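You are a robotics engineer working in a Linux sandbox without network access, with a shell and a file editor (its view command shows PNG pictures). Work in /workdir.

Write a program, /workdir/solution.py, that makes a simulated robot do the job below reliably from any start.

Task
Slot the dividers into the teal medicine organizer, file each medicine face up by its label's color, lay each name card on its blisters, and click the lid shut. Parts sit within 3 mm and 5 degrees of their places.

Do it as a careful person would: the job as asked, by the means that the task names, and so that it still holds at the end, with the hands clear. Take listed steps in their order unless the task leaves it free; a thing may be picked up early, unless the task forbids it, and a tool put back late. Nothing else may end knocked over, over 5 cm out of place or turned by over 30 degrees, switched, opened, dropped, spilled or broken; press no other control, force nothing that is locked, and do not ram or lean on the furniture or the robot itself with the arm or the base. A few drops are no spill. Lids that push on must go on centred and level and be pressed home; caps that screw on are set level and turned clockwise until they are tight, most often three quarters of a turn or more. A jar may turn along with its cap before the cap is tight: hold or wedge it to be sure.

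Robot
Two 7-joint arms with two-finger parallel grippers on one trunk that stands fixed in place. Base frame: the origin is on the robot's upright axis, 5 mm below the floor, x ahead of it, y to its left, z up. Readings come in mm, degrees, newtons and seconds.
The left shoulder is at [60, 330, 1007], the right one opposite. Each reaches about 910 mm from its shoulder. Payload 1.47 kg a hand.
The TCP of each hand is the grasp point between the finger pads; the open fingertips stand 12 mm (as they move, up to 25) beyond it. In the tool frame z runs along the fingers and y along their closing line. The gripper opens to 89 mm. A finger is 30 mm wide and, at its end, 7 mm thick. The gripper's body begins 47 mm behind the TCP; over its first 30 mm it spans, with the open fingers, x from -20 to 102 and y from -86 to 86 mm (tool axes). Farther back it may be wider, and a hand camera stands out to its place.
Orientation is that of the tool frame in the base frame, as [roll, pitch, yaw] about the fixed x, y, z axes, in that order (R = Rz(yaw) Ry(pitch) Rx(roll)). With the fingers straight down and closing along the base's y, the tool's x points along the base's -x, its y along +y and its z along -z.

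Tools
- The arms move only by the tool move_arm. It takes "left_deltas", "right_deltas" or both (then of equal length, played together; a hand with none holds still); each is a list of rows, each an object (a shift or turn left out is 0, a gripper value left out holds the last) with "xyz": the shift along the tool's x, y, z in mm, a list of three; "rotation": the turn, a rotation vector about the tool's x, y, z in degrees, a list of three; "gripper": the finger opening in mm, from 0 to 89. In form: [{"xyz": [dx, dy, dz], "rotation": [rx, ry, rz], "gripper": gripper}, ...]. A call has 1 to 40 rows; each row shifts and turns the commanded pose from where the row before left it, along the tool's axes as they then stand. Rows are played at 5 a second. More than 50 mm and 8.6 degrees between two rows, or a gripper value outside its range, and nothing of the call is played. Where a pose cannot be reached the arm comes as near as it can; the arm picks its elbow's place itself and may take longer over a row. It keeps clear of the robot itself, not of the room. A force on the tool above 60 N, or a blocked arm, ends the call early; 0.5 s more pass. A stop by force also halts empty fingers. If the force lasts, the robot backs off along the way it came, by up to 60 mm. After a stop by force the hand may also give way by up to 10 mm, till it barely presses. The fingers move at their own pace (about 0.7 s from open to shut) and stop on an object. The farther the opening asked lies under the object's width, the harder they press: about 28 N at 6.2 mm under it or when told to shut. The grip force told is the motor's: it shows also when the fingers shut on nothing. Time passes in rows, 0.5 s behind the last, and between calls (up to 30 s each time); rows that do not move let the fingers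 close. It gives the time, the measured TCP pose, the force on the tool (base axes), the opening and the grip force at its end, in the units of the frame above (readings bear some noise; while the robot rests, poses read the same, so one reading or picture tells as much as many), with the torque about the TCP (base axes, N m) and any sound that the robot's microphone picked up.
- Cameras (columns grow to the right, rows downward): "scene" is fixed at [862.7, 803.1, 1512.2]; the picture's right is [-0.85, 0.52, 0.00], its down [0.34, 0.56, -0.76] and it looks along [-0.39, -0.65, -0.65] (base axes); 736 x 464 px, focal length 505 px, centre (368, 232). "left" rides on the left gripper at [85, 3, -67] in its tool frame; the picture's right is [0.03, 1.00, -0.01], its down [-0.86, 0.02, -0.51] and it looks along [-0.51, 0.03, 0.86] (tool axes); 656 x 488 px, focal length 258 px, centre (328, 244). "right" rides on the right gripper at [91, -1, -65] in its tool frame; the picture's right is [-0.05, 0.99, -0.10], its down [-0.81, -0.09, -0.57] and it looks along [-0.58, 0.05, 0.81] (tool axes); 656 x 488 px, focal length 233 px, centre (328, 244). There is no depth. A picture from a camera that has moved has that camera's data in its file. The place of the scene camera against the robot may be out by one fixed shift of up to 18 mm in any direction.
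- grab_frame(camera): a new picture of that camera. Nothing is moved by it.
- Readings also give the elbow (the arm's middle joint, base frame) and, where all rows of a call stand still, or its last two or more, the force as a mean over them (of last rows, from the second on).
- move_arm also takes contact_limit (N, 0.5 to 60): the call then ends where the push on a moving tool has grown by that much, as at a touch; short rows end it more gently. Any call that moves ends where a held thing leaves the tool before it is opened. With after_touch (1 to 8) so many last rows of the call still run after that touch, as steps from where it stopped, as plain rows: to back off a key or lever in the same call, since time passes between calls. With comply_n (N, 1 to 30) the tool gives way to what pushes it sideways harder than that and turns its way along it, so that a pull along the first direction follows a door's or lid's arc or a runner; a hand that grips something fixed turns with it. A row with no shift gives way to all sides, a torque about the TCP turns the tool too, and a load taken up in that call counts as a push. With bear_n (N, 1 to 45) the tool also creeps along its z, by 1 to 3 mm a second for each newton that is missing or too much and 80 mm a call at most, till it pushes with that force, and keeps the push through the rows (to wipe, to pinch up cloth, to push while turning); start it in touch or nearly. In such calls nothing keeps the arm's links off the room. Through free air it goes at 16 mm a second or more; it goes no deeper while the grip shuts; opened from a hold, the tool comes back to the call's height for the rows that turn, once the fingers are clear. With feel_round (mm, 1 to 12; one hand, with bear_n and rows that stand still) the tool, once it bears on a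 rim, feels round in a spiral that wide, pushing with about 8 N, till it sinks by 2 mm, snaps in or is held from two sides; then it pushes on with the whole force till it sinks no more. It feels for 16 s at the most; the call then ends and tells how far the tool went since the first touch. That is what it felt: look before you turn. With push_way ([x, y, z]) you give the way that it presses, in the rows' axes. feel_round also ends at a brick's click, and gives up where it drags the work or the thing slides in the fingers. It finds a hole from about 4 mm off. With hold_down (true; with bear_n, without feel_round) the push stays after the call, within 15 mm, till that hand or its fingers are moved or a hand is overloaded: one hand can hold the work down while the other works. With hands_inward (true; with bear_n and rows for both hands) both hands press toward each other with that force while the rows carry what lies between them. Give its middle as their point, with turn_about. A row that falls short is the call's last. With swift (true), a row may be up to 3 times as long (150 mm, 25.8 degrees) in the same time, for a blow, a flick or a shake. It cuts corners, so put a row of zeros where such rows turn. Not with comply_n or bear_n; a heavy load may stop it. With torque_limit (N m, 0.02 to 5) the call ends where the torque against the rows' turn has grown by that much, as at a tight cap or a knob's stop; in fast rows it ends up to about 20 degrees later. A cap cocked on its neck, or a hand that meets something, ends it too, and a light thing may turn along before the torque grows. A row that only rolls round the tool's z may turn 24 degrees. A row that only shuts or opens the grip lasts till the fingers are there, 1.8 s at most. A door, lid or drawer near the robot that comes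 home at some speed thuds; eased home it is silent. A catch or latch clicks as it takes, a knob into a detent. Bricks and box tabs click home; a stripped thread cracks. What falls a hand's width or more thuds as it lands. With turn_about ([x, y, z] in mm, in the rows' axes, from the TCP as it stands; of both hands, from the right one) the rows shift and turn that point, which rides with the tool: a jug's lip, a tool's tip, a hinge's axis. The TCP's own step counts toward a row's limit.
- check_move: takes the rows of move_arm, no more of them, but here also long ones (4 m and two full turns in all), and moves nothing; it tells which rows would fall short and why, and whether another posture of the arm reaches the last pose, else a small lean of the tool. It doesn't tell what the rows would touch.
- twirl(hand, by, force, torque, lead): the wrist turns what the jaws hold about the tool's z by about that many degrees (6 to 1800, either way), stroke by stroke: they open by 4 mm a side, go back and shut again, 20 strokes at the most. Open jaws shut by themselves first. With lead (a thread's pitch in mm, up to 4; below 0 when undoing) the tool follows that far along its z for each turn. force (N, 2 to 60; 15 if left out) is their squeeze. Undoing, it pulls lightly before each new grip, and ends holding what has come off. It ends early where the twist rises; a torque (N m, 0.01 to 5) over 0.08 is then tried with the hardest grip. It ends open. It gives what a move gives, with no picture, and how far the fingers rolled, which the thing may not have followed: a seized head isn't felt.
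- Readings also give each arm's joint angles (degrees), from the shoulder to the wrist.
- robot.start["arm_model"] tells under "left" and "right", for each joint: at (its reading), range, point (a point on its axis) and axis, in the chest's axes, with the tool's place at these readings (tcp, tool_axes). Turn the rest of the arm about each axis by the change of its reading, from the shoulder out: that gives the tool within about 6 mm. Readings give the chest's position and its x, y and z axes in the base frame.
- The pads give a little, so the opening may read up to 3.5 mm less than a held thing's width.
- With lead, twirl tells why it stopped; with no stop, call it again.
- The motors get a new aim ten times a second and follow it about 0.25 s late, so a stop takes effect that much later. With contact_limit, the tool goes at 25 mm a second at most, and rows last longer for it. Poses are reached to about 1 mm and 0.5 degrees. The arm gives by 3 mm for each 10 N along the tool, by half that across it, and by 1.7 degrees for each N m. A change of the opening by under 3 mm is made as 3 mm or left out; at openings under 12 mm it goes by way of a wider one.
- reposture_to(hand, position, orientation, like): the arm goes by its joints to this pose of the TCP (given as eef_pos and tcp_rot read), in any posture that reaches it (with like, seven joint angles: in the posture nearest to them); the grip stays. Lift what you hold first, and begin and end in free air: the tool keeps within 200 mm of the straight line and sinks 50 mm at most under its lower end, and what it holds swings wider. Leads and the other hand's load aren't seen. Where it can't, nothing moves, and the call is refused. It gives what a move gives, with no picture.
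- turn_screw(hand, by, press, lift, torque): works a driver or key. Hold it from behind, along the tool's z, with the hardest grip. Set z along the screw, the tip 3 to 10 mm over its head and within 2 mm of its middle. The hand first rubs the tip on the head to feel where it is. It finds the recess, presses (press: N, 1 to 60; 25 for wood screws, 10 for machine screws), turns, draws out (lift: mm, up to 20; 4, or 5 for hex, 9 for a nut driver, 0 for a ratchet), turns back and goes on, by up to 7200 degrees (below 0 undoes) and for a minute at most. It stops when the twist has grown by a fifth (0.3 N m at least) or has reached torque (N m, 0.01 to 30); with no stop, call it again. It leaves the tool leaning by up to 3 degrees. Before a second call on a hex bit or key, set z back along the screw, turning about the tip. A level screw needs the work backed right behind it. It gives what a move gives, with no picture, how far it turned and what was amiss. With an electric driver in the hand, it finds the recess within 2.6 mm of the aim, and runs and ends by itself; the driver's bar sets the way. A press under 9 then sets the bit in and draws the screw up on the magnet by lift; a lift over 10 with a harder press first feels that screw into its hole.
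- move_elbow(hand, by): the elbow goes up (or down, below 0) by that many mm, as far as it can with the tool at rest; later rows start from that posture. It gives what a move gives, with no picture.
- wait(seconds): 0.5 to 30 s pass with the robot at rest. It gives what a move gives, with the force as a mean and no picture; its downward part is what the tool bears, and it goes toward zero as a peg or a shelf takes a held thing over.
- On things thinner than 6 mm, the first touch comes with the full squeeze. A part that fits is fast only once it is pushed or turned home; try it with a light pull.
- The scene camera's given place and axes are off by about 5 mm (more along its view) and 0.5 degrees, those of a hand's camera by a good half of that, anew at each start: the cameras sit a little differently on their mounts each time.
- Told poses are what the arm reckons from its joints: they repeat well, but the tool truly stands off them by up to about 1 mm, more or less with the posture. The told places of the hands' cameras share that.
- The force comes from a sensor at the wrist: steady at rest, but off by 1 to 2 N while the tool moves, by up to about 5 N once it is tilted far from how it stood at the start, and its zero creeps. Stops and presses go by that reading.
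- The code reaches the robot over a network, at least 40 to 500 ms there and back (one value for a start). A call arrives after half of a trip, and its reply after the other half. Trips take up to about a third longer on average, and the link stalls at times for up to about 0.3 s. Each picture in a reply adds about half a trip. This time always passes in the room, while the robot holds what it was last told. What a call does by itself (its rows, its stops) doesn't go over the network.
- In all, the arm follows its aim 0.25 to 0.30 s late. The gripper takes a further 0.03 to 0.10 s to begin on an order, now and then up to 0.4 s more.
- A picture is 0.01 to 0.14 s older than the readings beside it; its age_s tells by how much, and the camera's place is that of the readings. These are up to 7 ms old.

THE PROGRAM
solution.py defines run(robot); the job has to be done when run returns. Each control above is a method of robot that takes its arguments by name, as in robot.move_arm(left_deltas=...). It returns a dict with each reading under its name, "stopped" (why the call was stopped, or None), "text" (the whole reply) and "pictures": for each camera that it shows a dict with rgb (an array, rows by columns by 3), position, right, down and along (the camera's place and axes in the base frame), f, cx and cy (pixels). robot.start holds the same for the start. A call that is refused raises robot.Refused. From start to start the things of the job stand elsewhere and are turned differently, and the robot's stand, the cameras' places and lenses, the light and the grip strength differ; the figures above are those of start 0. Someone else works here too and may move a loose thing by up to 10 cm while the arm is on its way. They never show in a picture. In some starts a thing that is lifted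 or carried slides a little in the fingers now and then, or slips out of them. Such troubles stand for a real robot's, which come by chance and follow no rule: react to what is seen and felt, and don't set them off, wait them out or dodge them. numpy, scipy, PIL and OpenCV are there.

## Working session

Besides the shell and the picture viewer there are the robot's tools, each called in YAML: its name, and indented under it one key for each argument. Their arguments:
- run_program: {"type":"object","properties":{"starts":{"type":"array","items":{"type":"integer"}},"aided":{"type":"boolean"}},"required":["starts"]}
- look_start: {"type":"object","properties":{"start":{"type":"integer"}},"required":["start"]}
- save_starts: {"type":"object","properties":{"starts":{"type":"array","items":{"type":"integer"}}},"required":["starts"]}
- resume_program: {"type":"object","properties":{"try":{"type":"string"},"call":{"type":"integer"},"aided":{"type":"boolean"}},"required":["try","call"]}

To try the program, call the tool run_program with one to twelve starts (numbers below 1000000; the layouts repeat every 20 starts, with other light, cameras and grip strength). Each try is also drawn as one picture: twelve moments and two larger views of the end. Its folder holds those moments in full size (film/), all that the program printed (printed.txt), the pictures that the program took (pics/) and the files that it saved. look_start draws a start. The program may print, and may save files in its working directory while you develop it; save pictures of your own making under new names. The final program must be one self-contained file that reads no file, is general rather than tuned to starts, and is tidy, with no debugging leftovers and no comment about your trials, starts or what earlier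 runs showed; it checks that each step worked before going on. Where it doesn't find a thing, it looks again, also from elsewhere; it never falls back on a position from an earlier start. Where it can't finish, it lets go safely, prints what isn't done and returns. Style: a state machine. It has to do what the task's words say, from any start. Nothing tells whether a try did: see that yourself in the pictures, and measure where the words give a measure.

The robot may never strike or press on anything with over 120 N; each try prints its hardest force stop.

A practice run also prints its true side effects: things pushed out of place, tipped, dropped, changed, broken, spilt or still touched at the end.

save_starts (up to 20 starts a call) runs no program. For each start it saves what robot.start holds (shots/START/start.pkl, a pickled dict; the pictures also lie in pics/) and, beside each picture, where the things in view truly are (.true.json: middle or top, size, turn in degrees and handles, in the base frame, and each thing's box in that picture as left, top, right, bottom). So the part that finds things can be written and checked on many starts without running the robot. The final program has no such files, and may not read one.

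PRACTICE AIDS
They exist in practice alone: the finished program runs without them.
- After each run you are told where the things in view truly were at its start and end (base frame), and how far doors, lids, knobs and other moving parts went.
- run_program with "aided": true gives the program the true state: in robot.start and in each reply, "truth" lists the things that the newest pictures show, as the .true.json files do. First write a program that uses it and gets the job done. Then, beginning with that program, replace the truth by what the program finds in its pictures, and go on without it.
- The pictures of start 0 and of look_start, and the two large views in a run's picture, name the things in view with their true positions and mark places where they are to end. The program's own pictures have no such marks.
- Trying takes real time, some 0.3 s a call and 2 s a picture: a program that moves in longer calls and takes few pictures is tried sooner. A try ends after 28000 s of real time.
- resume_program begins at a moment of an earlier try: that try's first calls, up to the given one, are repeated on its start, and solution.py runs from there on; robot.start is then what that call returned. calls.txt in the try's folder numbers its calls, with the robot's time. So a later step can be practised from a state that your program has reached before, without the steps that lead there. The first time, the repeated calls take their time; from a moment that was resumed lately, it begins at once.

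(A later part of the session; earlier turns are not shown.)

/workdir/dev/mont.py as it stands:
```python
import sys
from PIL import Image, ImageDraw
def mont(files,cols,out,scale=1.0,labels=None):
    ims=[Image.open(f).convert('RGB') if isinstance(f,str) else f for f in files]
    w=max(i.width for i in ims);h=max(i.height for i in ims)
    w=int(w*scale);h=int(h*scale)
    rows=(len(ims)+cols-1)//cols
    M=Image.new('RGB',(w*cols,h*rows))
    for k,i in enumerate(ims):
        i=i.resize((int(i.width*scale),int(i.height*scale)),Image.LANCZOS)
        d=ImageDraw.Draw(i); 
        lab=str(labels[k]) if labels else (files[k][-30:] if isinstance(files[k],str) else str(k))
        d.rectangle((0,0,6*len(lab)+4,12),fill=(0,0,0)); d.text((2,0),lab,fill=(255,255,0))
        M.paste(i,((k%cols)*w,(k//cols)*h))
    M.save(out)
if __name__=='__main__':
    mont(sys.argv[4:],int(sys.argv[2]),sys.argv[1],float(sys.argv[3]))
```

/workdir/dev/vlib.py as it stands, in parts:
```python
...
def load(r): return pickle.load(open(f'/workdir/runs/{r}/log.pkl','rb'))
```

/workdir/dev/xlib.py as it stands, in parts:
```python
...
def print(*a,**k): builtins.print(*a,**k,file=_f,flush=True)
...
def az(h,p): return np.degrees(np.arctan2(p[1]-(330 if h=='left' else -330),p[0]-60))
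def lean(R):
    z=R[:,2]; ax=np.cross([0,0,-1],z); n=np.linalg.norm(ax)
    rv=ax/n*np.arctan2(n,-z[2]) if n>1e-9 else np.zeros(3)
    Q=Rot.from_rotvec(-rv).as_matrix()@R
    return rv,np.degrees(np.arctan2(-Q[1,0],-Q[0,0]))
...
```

View /workdir/tmp/m.png

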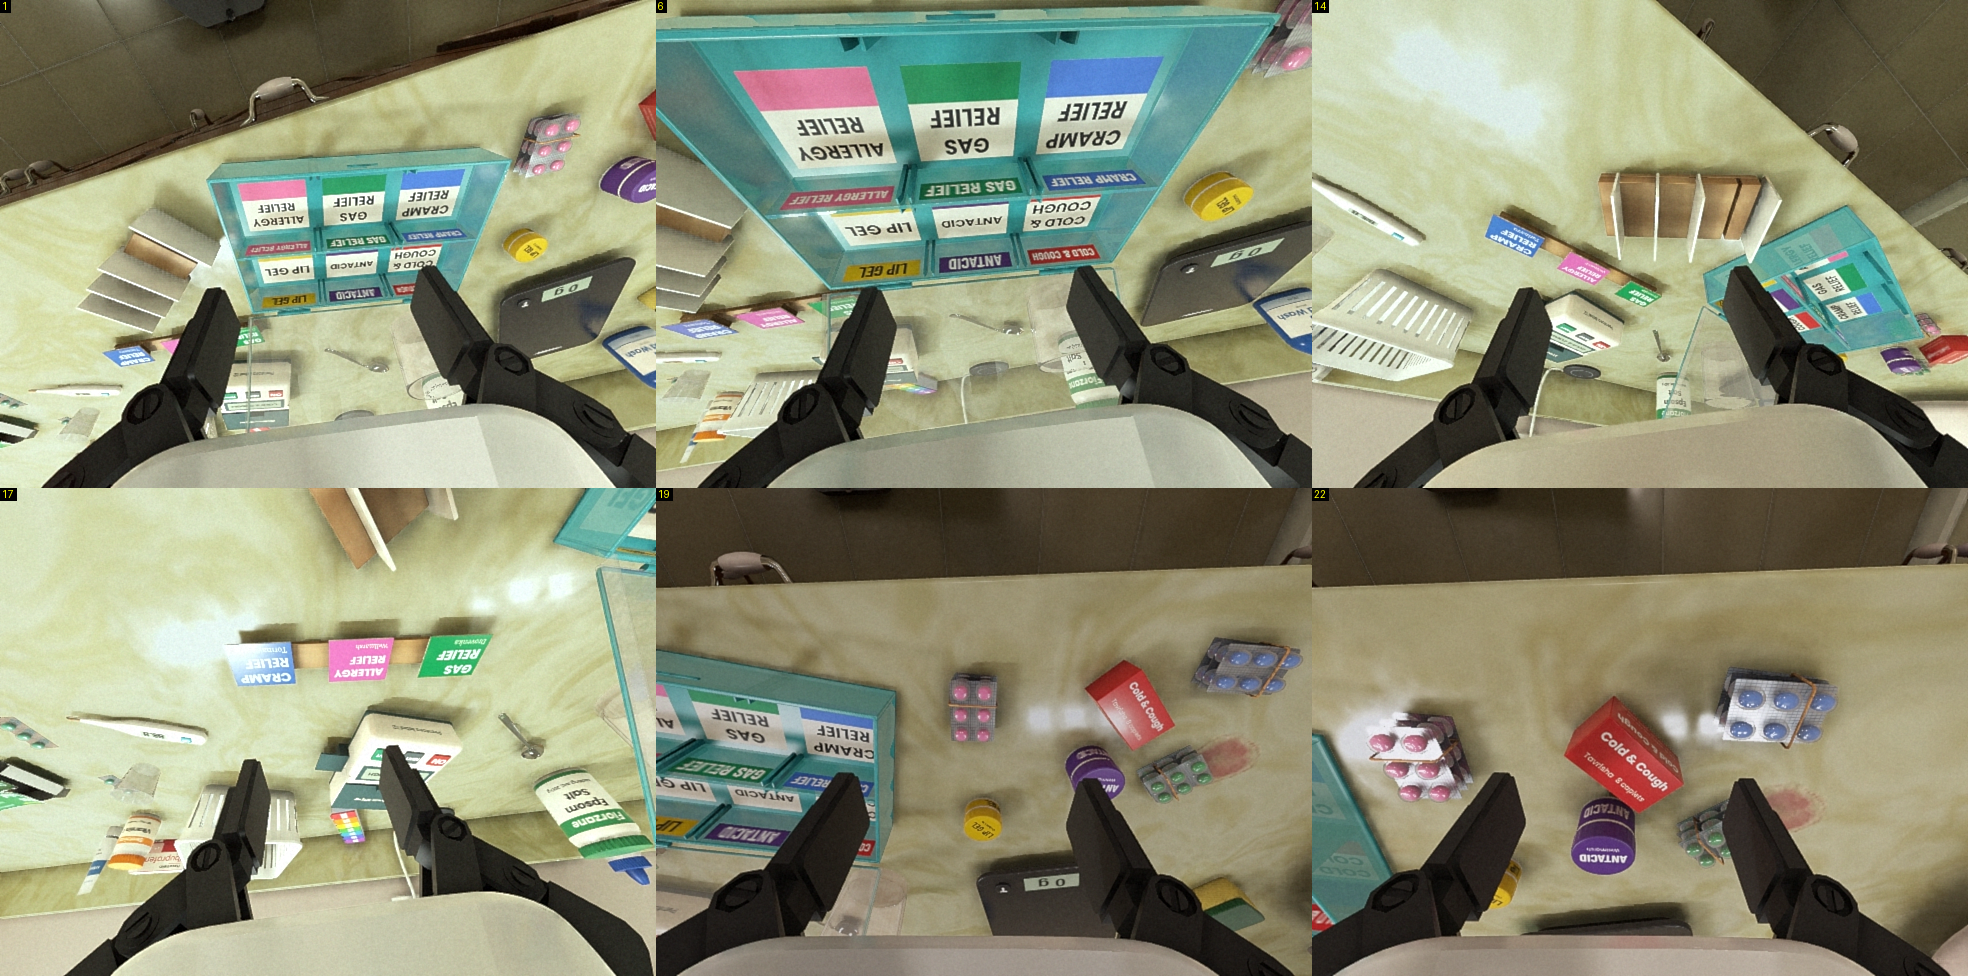

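View /workdir/tmp/m2.png

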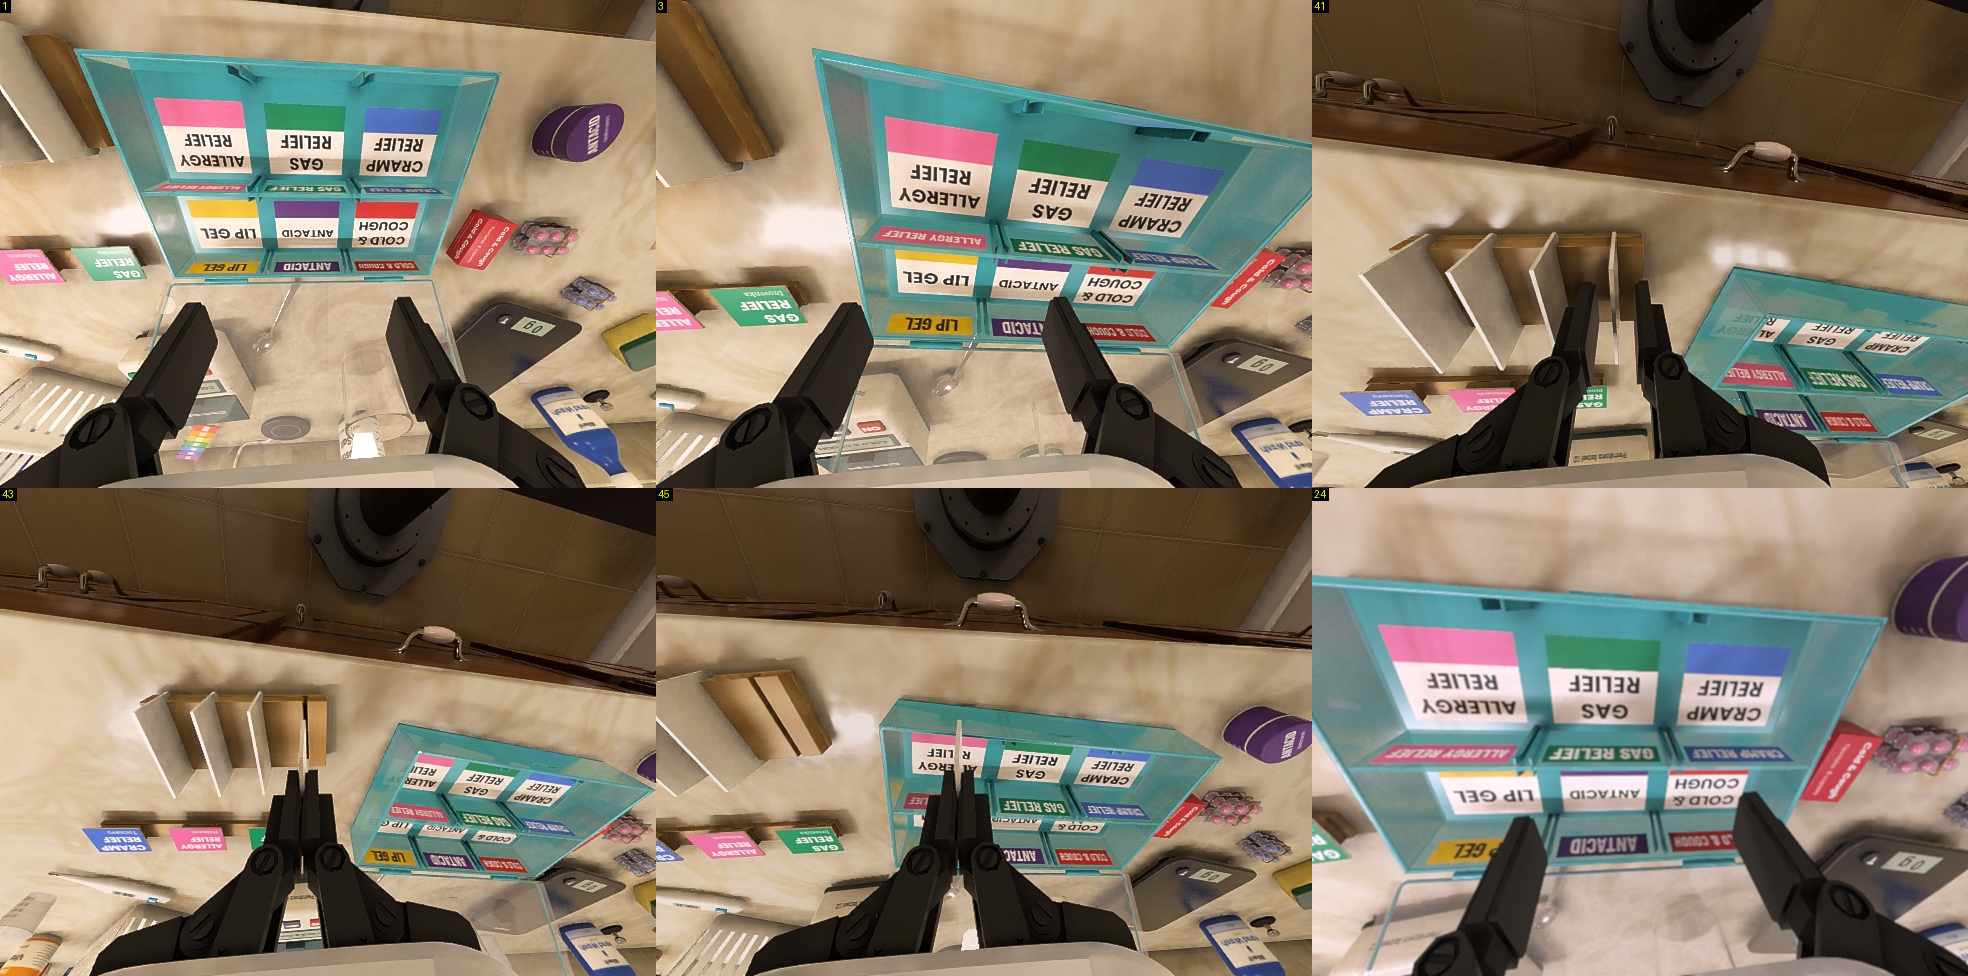

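```bash
cd /workdir && python3 -c "
import sys; sys.path.insert(0,'dev')
from vlib import *
L=load('004_start9'); M=load('002_start0')
ims=[]
def crop(im,b,s=5): 
    i=Image.fromarray(im).crop(b); return i.resize((i.width*s,i.height*s),Image.BICUBIC)
ims=[crop(L[3]['pic']['rgb'],(310,70,430,160)),crop(L[3]['pic']['rgb'],(290,200,410,290)),crop(L[3]['pic']['rgb'],(280,270,400,360)),crop(M[6]['pic']['rgb'],(150,0,270,90)),crop(M[6]['pic']['rgb'],(320,140,440,230)),crop(M[5]['pic']['rgb'],(310,200,430,290))]
mont(ims,3,'tmp/m.png')
"; cat dev/e2.py
```

```text
def run(robot):
    x=X(robot); T=robot.start['truth']
    o=find(T,'teal medicine organizer')[0]; c=np.array(o['centre']); z0=o['foot_top_z'][0]; yaw=o['yaw']+90
    def O(a,b,z): return np.array([*(c+rz(yaw)@[a,b,0])[:2],z0+z])
    try:
        x.go('left',[400,350,1080])
        for h in ['right','left']:
            for (a,b,z,yw,tl) in [(0,0,160,0,0),(40,0,130,0,0),(40,0,75,0,0),(40,-38,75,0,0),(40,38,75,0,0),(65,0,100,0,10),(0,-38,75,0,-20),(-36,38,75,0,0),(30,0,100,40,0),(30,0,100,-40,0),(-20,0,100,80,0),(-20,0,100,-80,0),(-90,0,80,0,-35)]:
                x.go(h,O(a,b,z),down(yaw+yw,tl),g=89 if abs(yw)<60 else 40); e=x.pic(h,str((a,b,z,yw,tl)))
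            x.go(h,O(-60,0,200),down(yaw))
            x.go(h,[330,350 if h=='left' else -430,z0+150],down(0))
            for g in (89,70,50,35,20,8,0):
                x.grip(h,g); x.pic(h,'g%d'%g)
        # fingertip reach against opening, on the bare counter
        h='right'
        for g in (0,10,20,35,50,70,89):
            x.go(h,[400,-400,z0+32],down(0),g=g,hold=3)
            x.rel(h,[0,0,-30],contact_limit=2,step=1,tag='touch %d'%g)
            x.rel(h,[0,0,0],hold=3)
            x.rel(h,[0,0,10])
        x.go(h,[400,-400,z0+120],down(0),g=20)
        d=find(T,'white divider')[0]
        x.go(h,[*d['centre'][:2],z0+90],down(d['yaw']-90)); x.pic(h)
        x.go(h,[*d['centre'][:2],z0+41+25-16],step=10); x.pic(h)
        x.grip(h,0,3); x.pic(h)
        x.rel(h,[0,0,5],step=2); x.rel(h,[0,0,40],step=10); x.pic(h)
        x.go(h,O(-37,-38,95),down(yaw)); x.pic(h)
        x.go(h,O(-37,-38,88),down(yaw)); x.pic(h)
        x.go(h,O(-37,-38,45),step=2,contact_limit=3); x.pic(h)
        x.pic('scene')
    finally: x.save()
```

View /workdir/tmp/m.png

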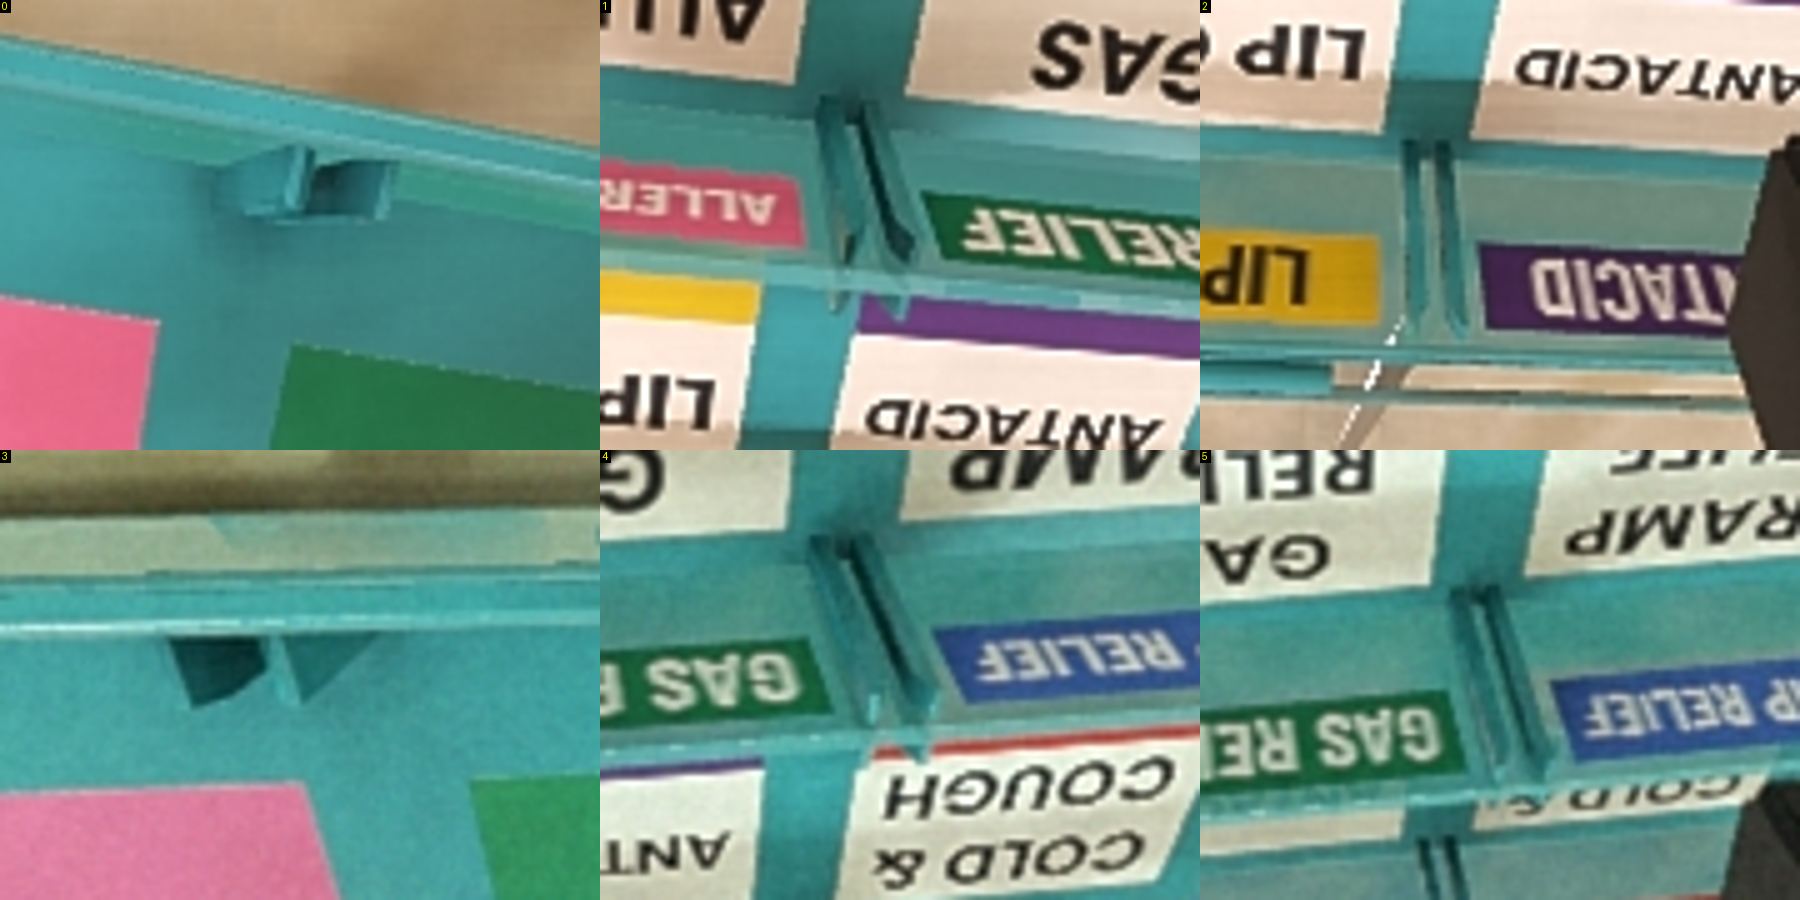

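```bash
cd /workdir && df -h . | tail -1; ls runs/006_start8 runs/006_start8/pics | head -30; du -sh runs/*; cat runs/006_start8/pics/$(ls runs/006_start8/pics | grep json | sed -n 5p) | head -c 600; cat > dev/t_post.py <<'E'
import sys; sys.path.insert(0,'dev')
from vlib import *
def unit(v): return v/np.linalg.norm(v)
def posture(h,p,R):
    s=1 if h=='left' else -1; sh=np.array([60,330*s,1007.])
    z=R[:,2]; fl=p-247*z; f=unit((fl-sh)*[1,1,0])
    for _ in range(4):
        out=unit(f-(f@z)*z); d=fl-76*out-sh; r=np.linalg.norm(d)
        el=np.arcsin(d[2]/r)-np.arccos(np.clip((r*r+351.2**2-297.7**2)/(2*r*351.2),-1,1))-np.radians(12.75)
        f=np.cos(el)*unit(d*[1,1,0])+[0,0,np.sin(el)]
    return r,(s*np.degrees(np.arctan2(-out@R[:,1],-out@R[:,0])))%360
seen=set()
for r in ['004_start9','005_start19','005_start4','006_start8']:
    for e in load(r):
        h=e['cam']
        if h=='scene': continue
        d=e['read']; p=np.array(d[h+'_eef_pos']); R=Rot.from_euler('xyz',d[h+'_tcp_rot'],degrees=True).as_matrix()
        k=(r,h,tuple((p//60).tolist()),round(lean(R)[1]/10),round(np.degrees(np.linalg.norm(lean(R)[0]))/5))
        if k in seen: continue
        seen.add(k)
        rr,tw=posture(h,p,R); s=1 if h=='left' else -1
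        print(r[-3:],h[0],'lean %2.0f r %3.0f simple %3.0f model %3.0f true %3.0f'%(np.degrees(np.linalg.norm(lean(R)[0])),rr,(s*(lean(R)[1]-az(h,p)))%360,tw,d[h+'_joint angles'][6]+180),np.round(d[h+'_joint angles'][:6]).astype(int))
E
python3 dev/t_post.py
```

```text
/dev/vda        252G  1.9G   80G   3% /
runs/006_start8:
calls.txt
film
film.png
log.pkl
log.txt
pics
printed.txt
solution.py

runs/006_start8/pics:
000_left.json
000_left.png
000_right.json
000_right.png
000_scene.json
000_scene.png
005_right.json
005_right.png
045_left.json
045_left.png
093_left.json
093_left.png
099_left.json
099_left.png
101_left.json
101_left.png
103_left.json
103_left.png
106_left.json
46M	runs/002_start0
71M	runs/004_start9
63M	runs/005_start19
71M	runs/005_start4
42M	runs/006_start19
34M	runs/006_start8
{"position": [372.5, 193.6, 961.2], "right": [-0.9961, -0.0888, 0.0006], "down": [-0.0774, 0.8712, 0.4847], "along": [-0.0436, 0.4828, -0.8747], "f": 244.1, "cx": 328.0, "cy": 244.0, "age_s": 0.111}rt9 r lean  0 r 471 simple  38 model  38 true  37 [ 65   4 -25 110   2  67]
rt9 r lean  0 r 486 simple  35 model  35 true  31 [ 62  12 -25 106   5  64]
rt9 r lean  0 r 467 simple  35 model  35 true  30 [ 60  15 -24 111   7  55]
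rt9 r lean  0 r 489 simple  39 model  39 true  32 [ 64  20 -24 105   9  57]
rt9 r lean 10 r 531 simple  34 model  29 true  23 [ 54  24 -24  93  15  74]
rt9 r lean 20 r 346 simple  34 model  57 true  59 [ 66  -4 -25 139 -27  32]
rt9 r lean  0 r 433 simple  44 model  44 true  42 [ 68   8 -21 120   4  53]
rt9 r lean  0 r 466 simple 356 model 356 true   6 [ -7  16  50 111 -14  59]
rt9 r lean  0 r 467 simple  76 model  76 true  83 [  3  13  39 111 -10  59]
rt9 r lean  0 r 430 simple 320 model 320 true   5 [-30  71 104 114 -67  94]
rt9 r lean  0 r 430 simple 119 model 119 true 155 [-35  47  94 117 -49  75]
rt9 r lean 35 r 297 simple  45 model  99 true 112 [-43  44 111 146 -84  72]
rt9 r lean  0 r 300 simple 340 model 340 true  45 [-102   97  133  140  -59  122]
rt9 l lean  0 r 480 simple  45 model  45 true  45 [ 53   6 -11 108   1  67]
rt9 l lean  0 r 494 simple  42 model  42 true  40 [ 50  12 -12 104   3  64]
rt9 l lean  0 r 476 simple  42 model  42 true  39 [ 53  16 -15 109   5  56]
rt9 l lean  0 r 452 simple  39 model  39 true  37 [ 50  12 -14 115   4  54]
rt9 l lean 10 r 535 simple  41 model  36 true  32 [ 45  24 -12  92  12  73]
rt9 l lean 20 r 423 simple  48 model  71 true  69 [ 64   9 -14 122 -22  39]
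rt9 l lean  0 r 399 simple  45 model  45 true  45 [ 56   1 -14 128   1  51]
rt9 l lean  0 r 477 simple  83 model  84 true  80 [ 60  14 -21 109   5  59]
rt9 l lean  0 r 477 simple   3 model   3 true   5 [ 33  13   8 109  -2  59]
rt9 l lean  0 r 444 simple 127 model 127 true 128 [ 41   6   3 117   0  57]
rt9 l lean  0 r 442 simple 327 model 327 true   5 [-29  53  94 113 -54  79]
rt9 l lean 35 r 333 simple  54 model 105 true 114 [-43  20 110 140 -69  57]
rt9 l lean  0 r 288 simple 356 model 356 true  53 [-101   84  132  145  -51  107]
rt9 r lean  0 r 323 simple  18 model  19 true  70 [-63  78 114 137 -65  97]
rt9 r lean  0 r 306 simple  18 model  18 true  71 [-64  80 108 141 -70  93]
rt9 r lean  0 r 394 simple  37 model  37 true  84 [-40  69 106 123 -64  91]
t19 l lean  0 r 316 simple 300 model 300 true   4 [ 126 -108  -51  136  -74  130]
t19 l lean  0 r 440 simple  46 model  46 true  94 [160 -85 -71 111 -78 106]
t19 l lean  0 r 429 simple  46 model  46 true  94 [158 -86 -74 114 -80 103]
t19 l lean  0 r 281 simple  11 model  11 true  70 [ 95 -97 -61 144 -70 112]
t19 l lean  0 r 412 simple  26 model  26 true  74 [133 -80 -72 118 -72 101]
t19 l lean  0 r 402 simple  26 model  26 true  75 [132 -81 -76 120 -75  98]
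t19 l lean  0 r 497 simple 331 model 331 true  14 [114 -85 -73  97 -83 106]
t19 l lean  0 r 389 simple  39 model  39 true  88 [142 -77 -72 123 -69  97]
t19 l lean  0 r 370 simple  39 model  39 true  89 [140 -80 -79 127 -75  92]
t19 r lean  0 r 496 simple  93 model  93 true  83 [ 46  22 -34 103  14  59]
t19 r lean  0 r 484 simple  93 model  93 true  81 [ 47  26 -34 106  18  53]
t19 r lean  0 r 413 simple 132 model 132 true 132 [ 66   2 -24 124   1  54]
t19 r lean  0 r 507 simple 102 model 101 true  93 [ 49  23 -28 100  13  60]
t19 r lean  0 r 502 simple 102 model 102 true  93 [ 48  26 -26 102  13  56]
t19 r lean  1 r 465 simple 139 model 139 true 135 [ 69  13 -21 112   5  57]
t19 r lean  0 r 499 simple  84 model  84 true  74 [ 36  22 -33 102  14  59]
t19 r lean  0 r 489 simple  83 model  84 true  73 [ 35  26 -31 105  16  53]
t19 r lean  0 r 513 simple 134 model 134 true 130 [ 65  21 -16  99   6  62]
t19 l lean  0 r 379 simple  46 model  46 true  95 [140 -70 -60 126 -56 100]
rt4 l lean  0 r 351 simple 320 model 319 true   4 [104 -62 -73 133 -58  82]
rt4 l lean  0 r 417 simple  45 model  46 true  76 [146 -37 -88 121 -41  67]
rt4 l lean  0 r 405 simple  45 model  45 true  77 [148 -38 -93 123 -44  63]
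rt4 l lean  0 r 469 simple   9 model   9 true  42 [128 -48 -96 107 -50  75]
rt4 l lean  0 r 392 simple  24 model  24 true  59 [118 -43 -81 126 -46  70]
rt4 l lean  0 r 450 simple  12 model  12 true  47 [ 129  -50 -101  111  -54   68]
rt4 l lean  0 r 422 simple  83 model  83 true 108 [106 -31 -95 120 -35  62]
rt4 l lean  0 r 420 simple  23 model  22 true  56 [125 -42 -88 120 -45  70]
rt4 l lean  0 r 401 simple  23 model  23 true  58 [128 -44 -96 123 -50  63]
rt4 r lean  0 r 378 simple 120 model 120 true 121 [ 34  -4 -15 132  -1  52]
rt4 r lean  0 r 364 simple 120 model 120 true 120 [ 34   1 -15 135   0  44]
rt4 r lean  0 r 542 simple 134 model 134 true 133 [46 21 -4 90  2 69]
rt4 r lean  0 r 424 simple 129 model 129 true 128 [ 37   5  -9 122   1  53]
rt4 r lean  0 r 582 simple 138 model 138 true 138 [49 38 -2 76  1 66]
rt4 r lean  0 r 587 simple 138 model 138 true 138 [49 38 -2 74  1 69]
rt4 r lean  0 r 347 simple 110 model 110 true 113 [ 25 -11 -16 139  -4  52]
rt4 r lean  0 r 465 simple 135 model 134 true 133 [ 42  20  -4 112   2  49]
rt4 r lean  0 r 636 simple 143 model 143 true 144 [51 54  2 46 -2 81]
rt4 l lean  0 r 386 simple  24 model  24 true  72 [127 -72 -79 124 -69  88]
rt4 l lean  1 r 392 simple  28 model  27 true  74 [124 -67 -62 124 -56  98]
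rt8 r lean  0 r 445 simple  99 model  99 true  95 [ 35  12 -22 117   6  52]
rt8 l lean  0 r 277 simple  98 model  99 true 101 [ 15 -24  -6 153  -4  51]
rt8 l lean  0 r 442 simple  40 model  40 true  40 [ 35   9   2 118   0  53]
rt8 l lean  0 r 627 simple  29 model  29 true  30 [26 39  1 53 -1 88]
rt8 l lean  0 r 615 simple  30 model  30 true  31 [26 34  2 60 -1 86]
rt8 l lean  0 r 599 simple  31 model  31 true  31 [29 28 -1 68  0 84]
rt8 l lean  0 r 530 simple  36 model  36 true  36 [32 12  2 94  0 75]
rt8 l lean  0 r 499 simple  39 model  39 true  39 [ 33   7   3 103   0  70]
rt8 l lean  0 r 442 simple  42 model  42 true  42 [ 34   3   4 118   0  59]
rt8 l lean  0 r 412 simple  43 model  43 true  44 [ 35   3   6 124   0  52]
rt8 l lean  0 r 409 simple  43 model  43 true  44 [ 35   4   6 125   0  50]
rt8 l lean  1 r 410 simple  48 model  48 true  46 [ 36  -9   9 125   2  63]
```

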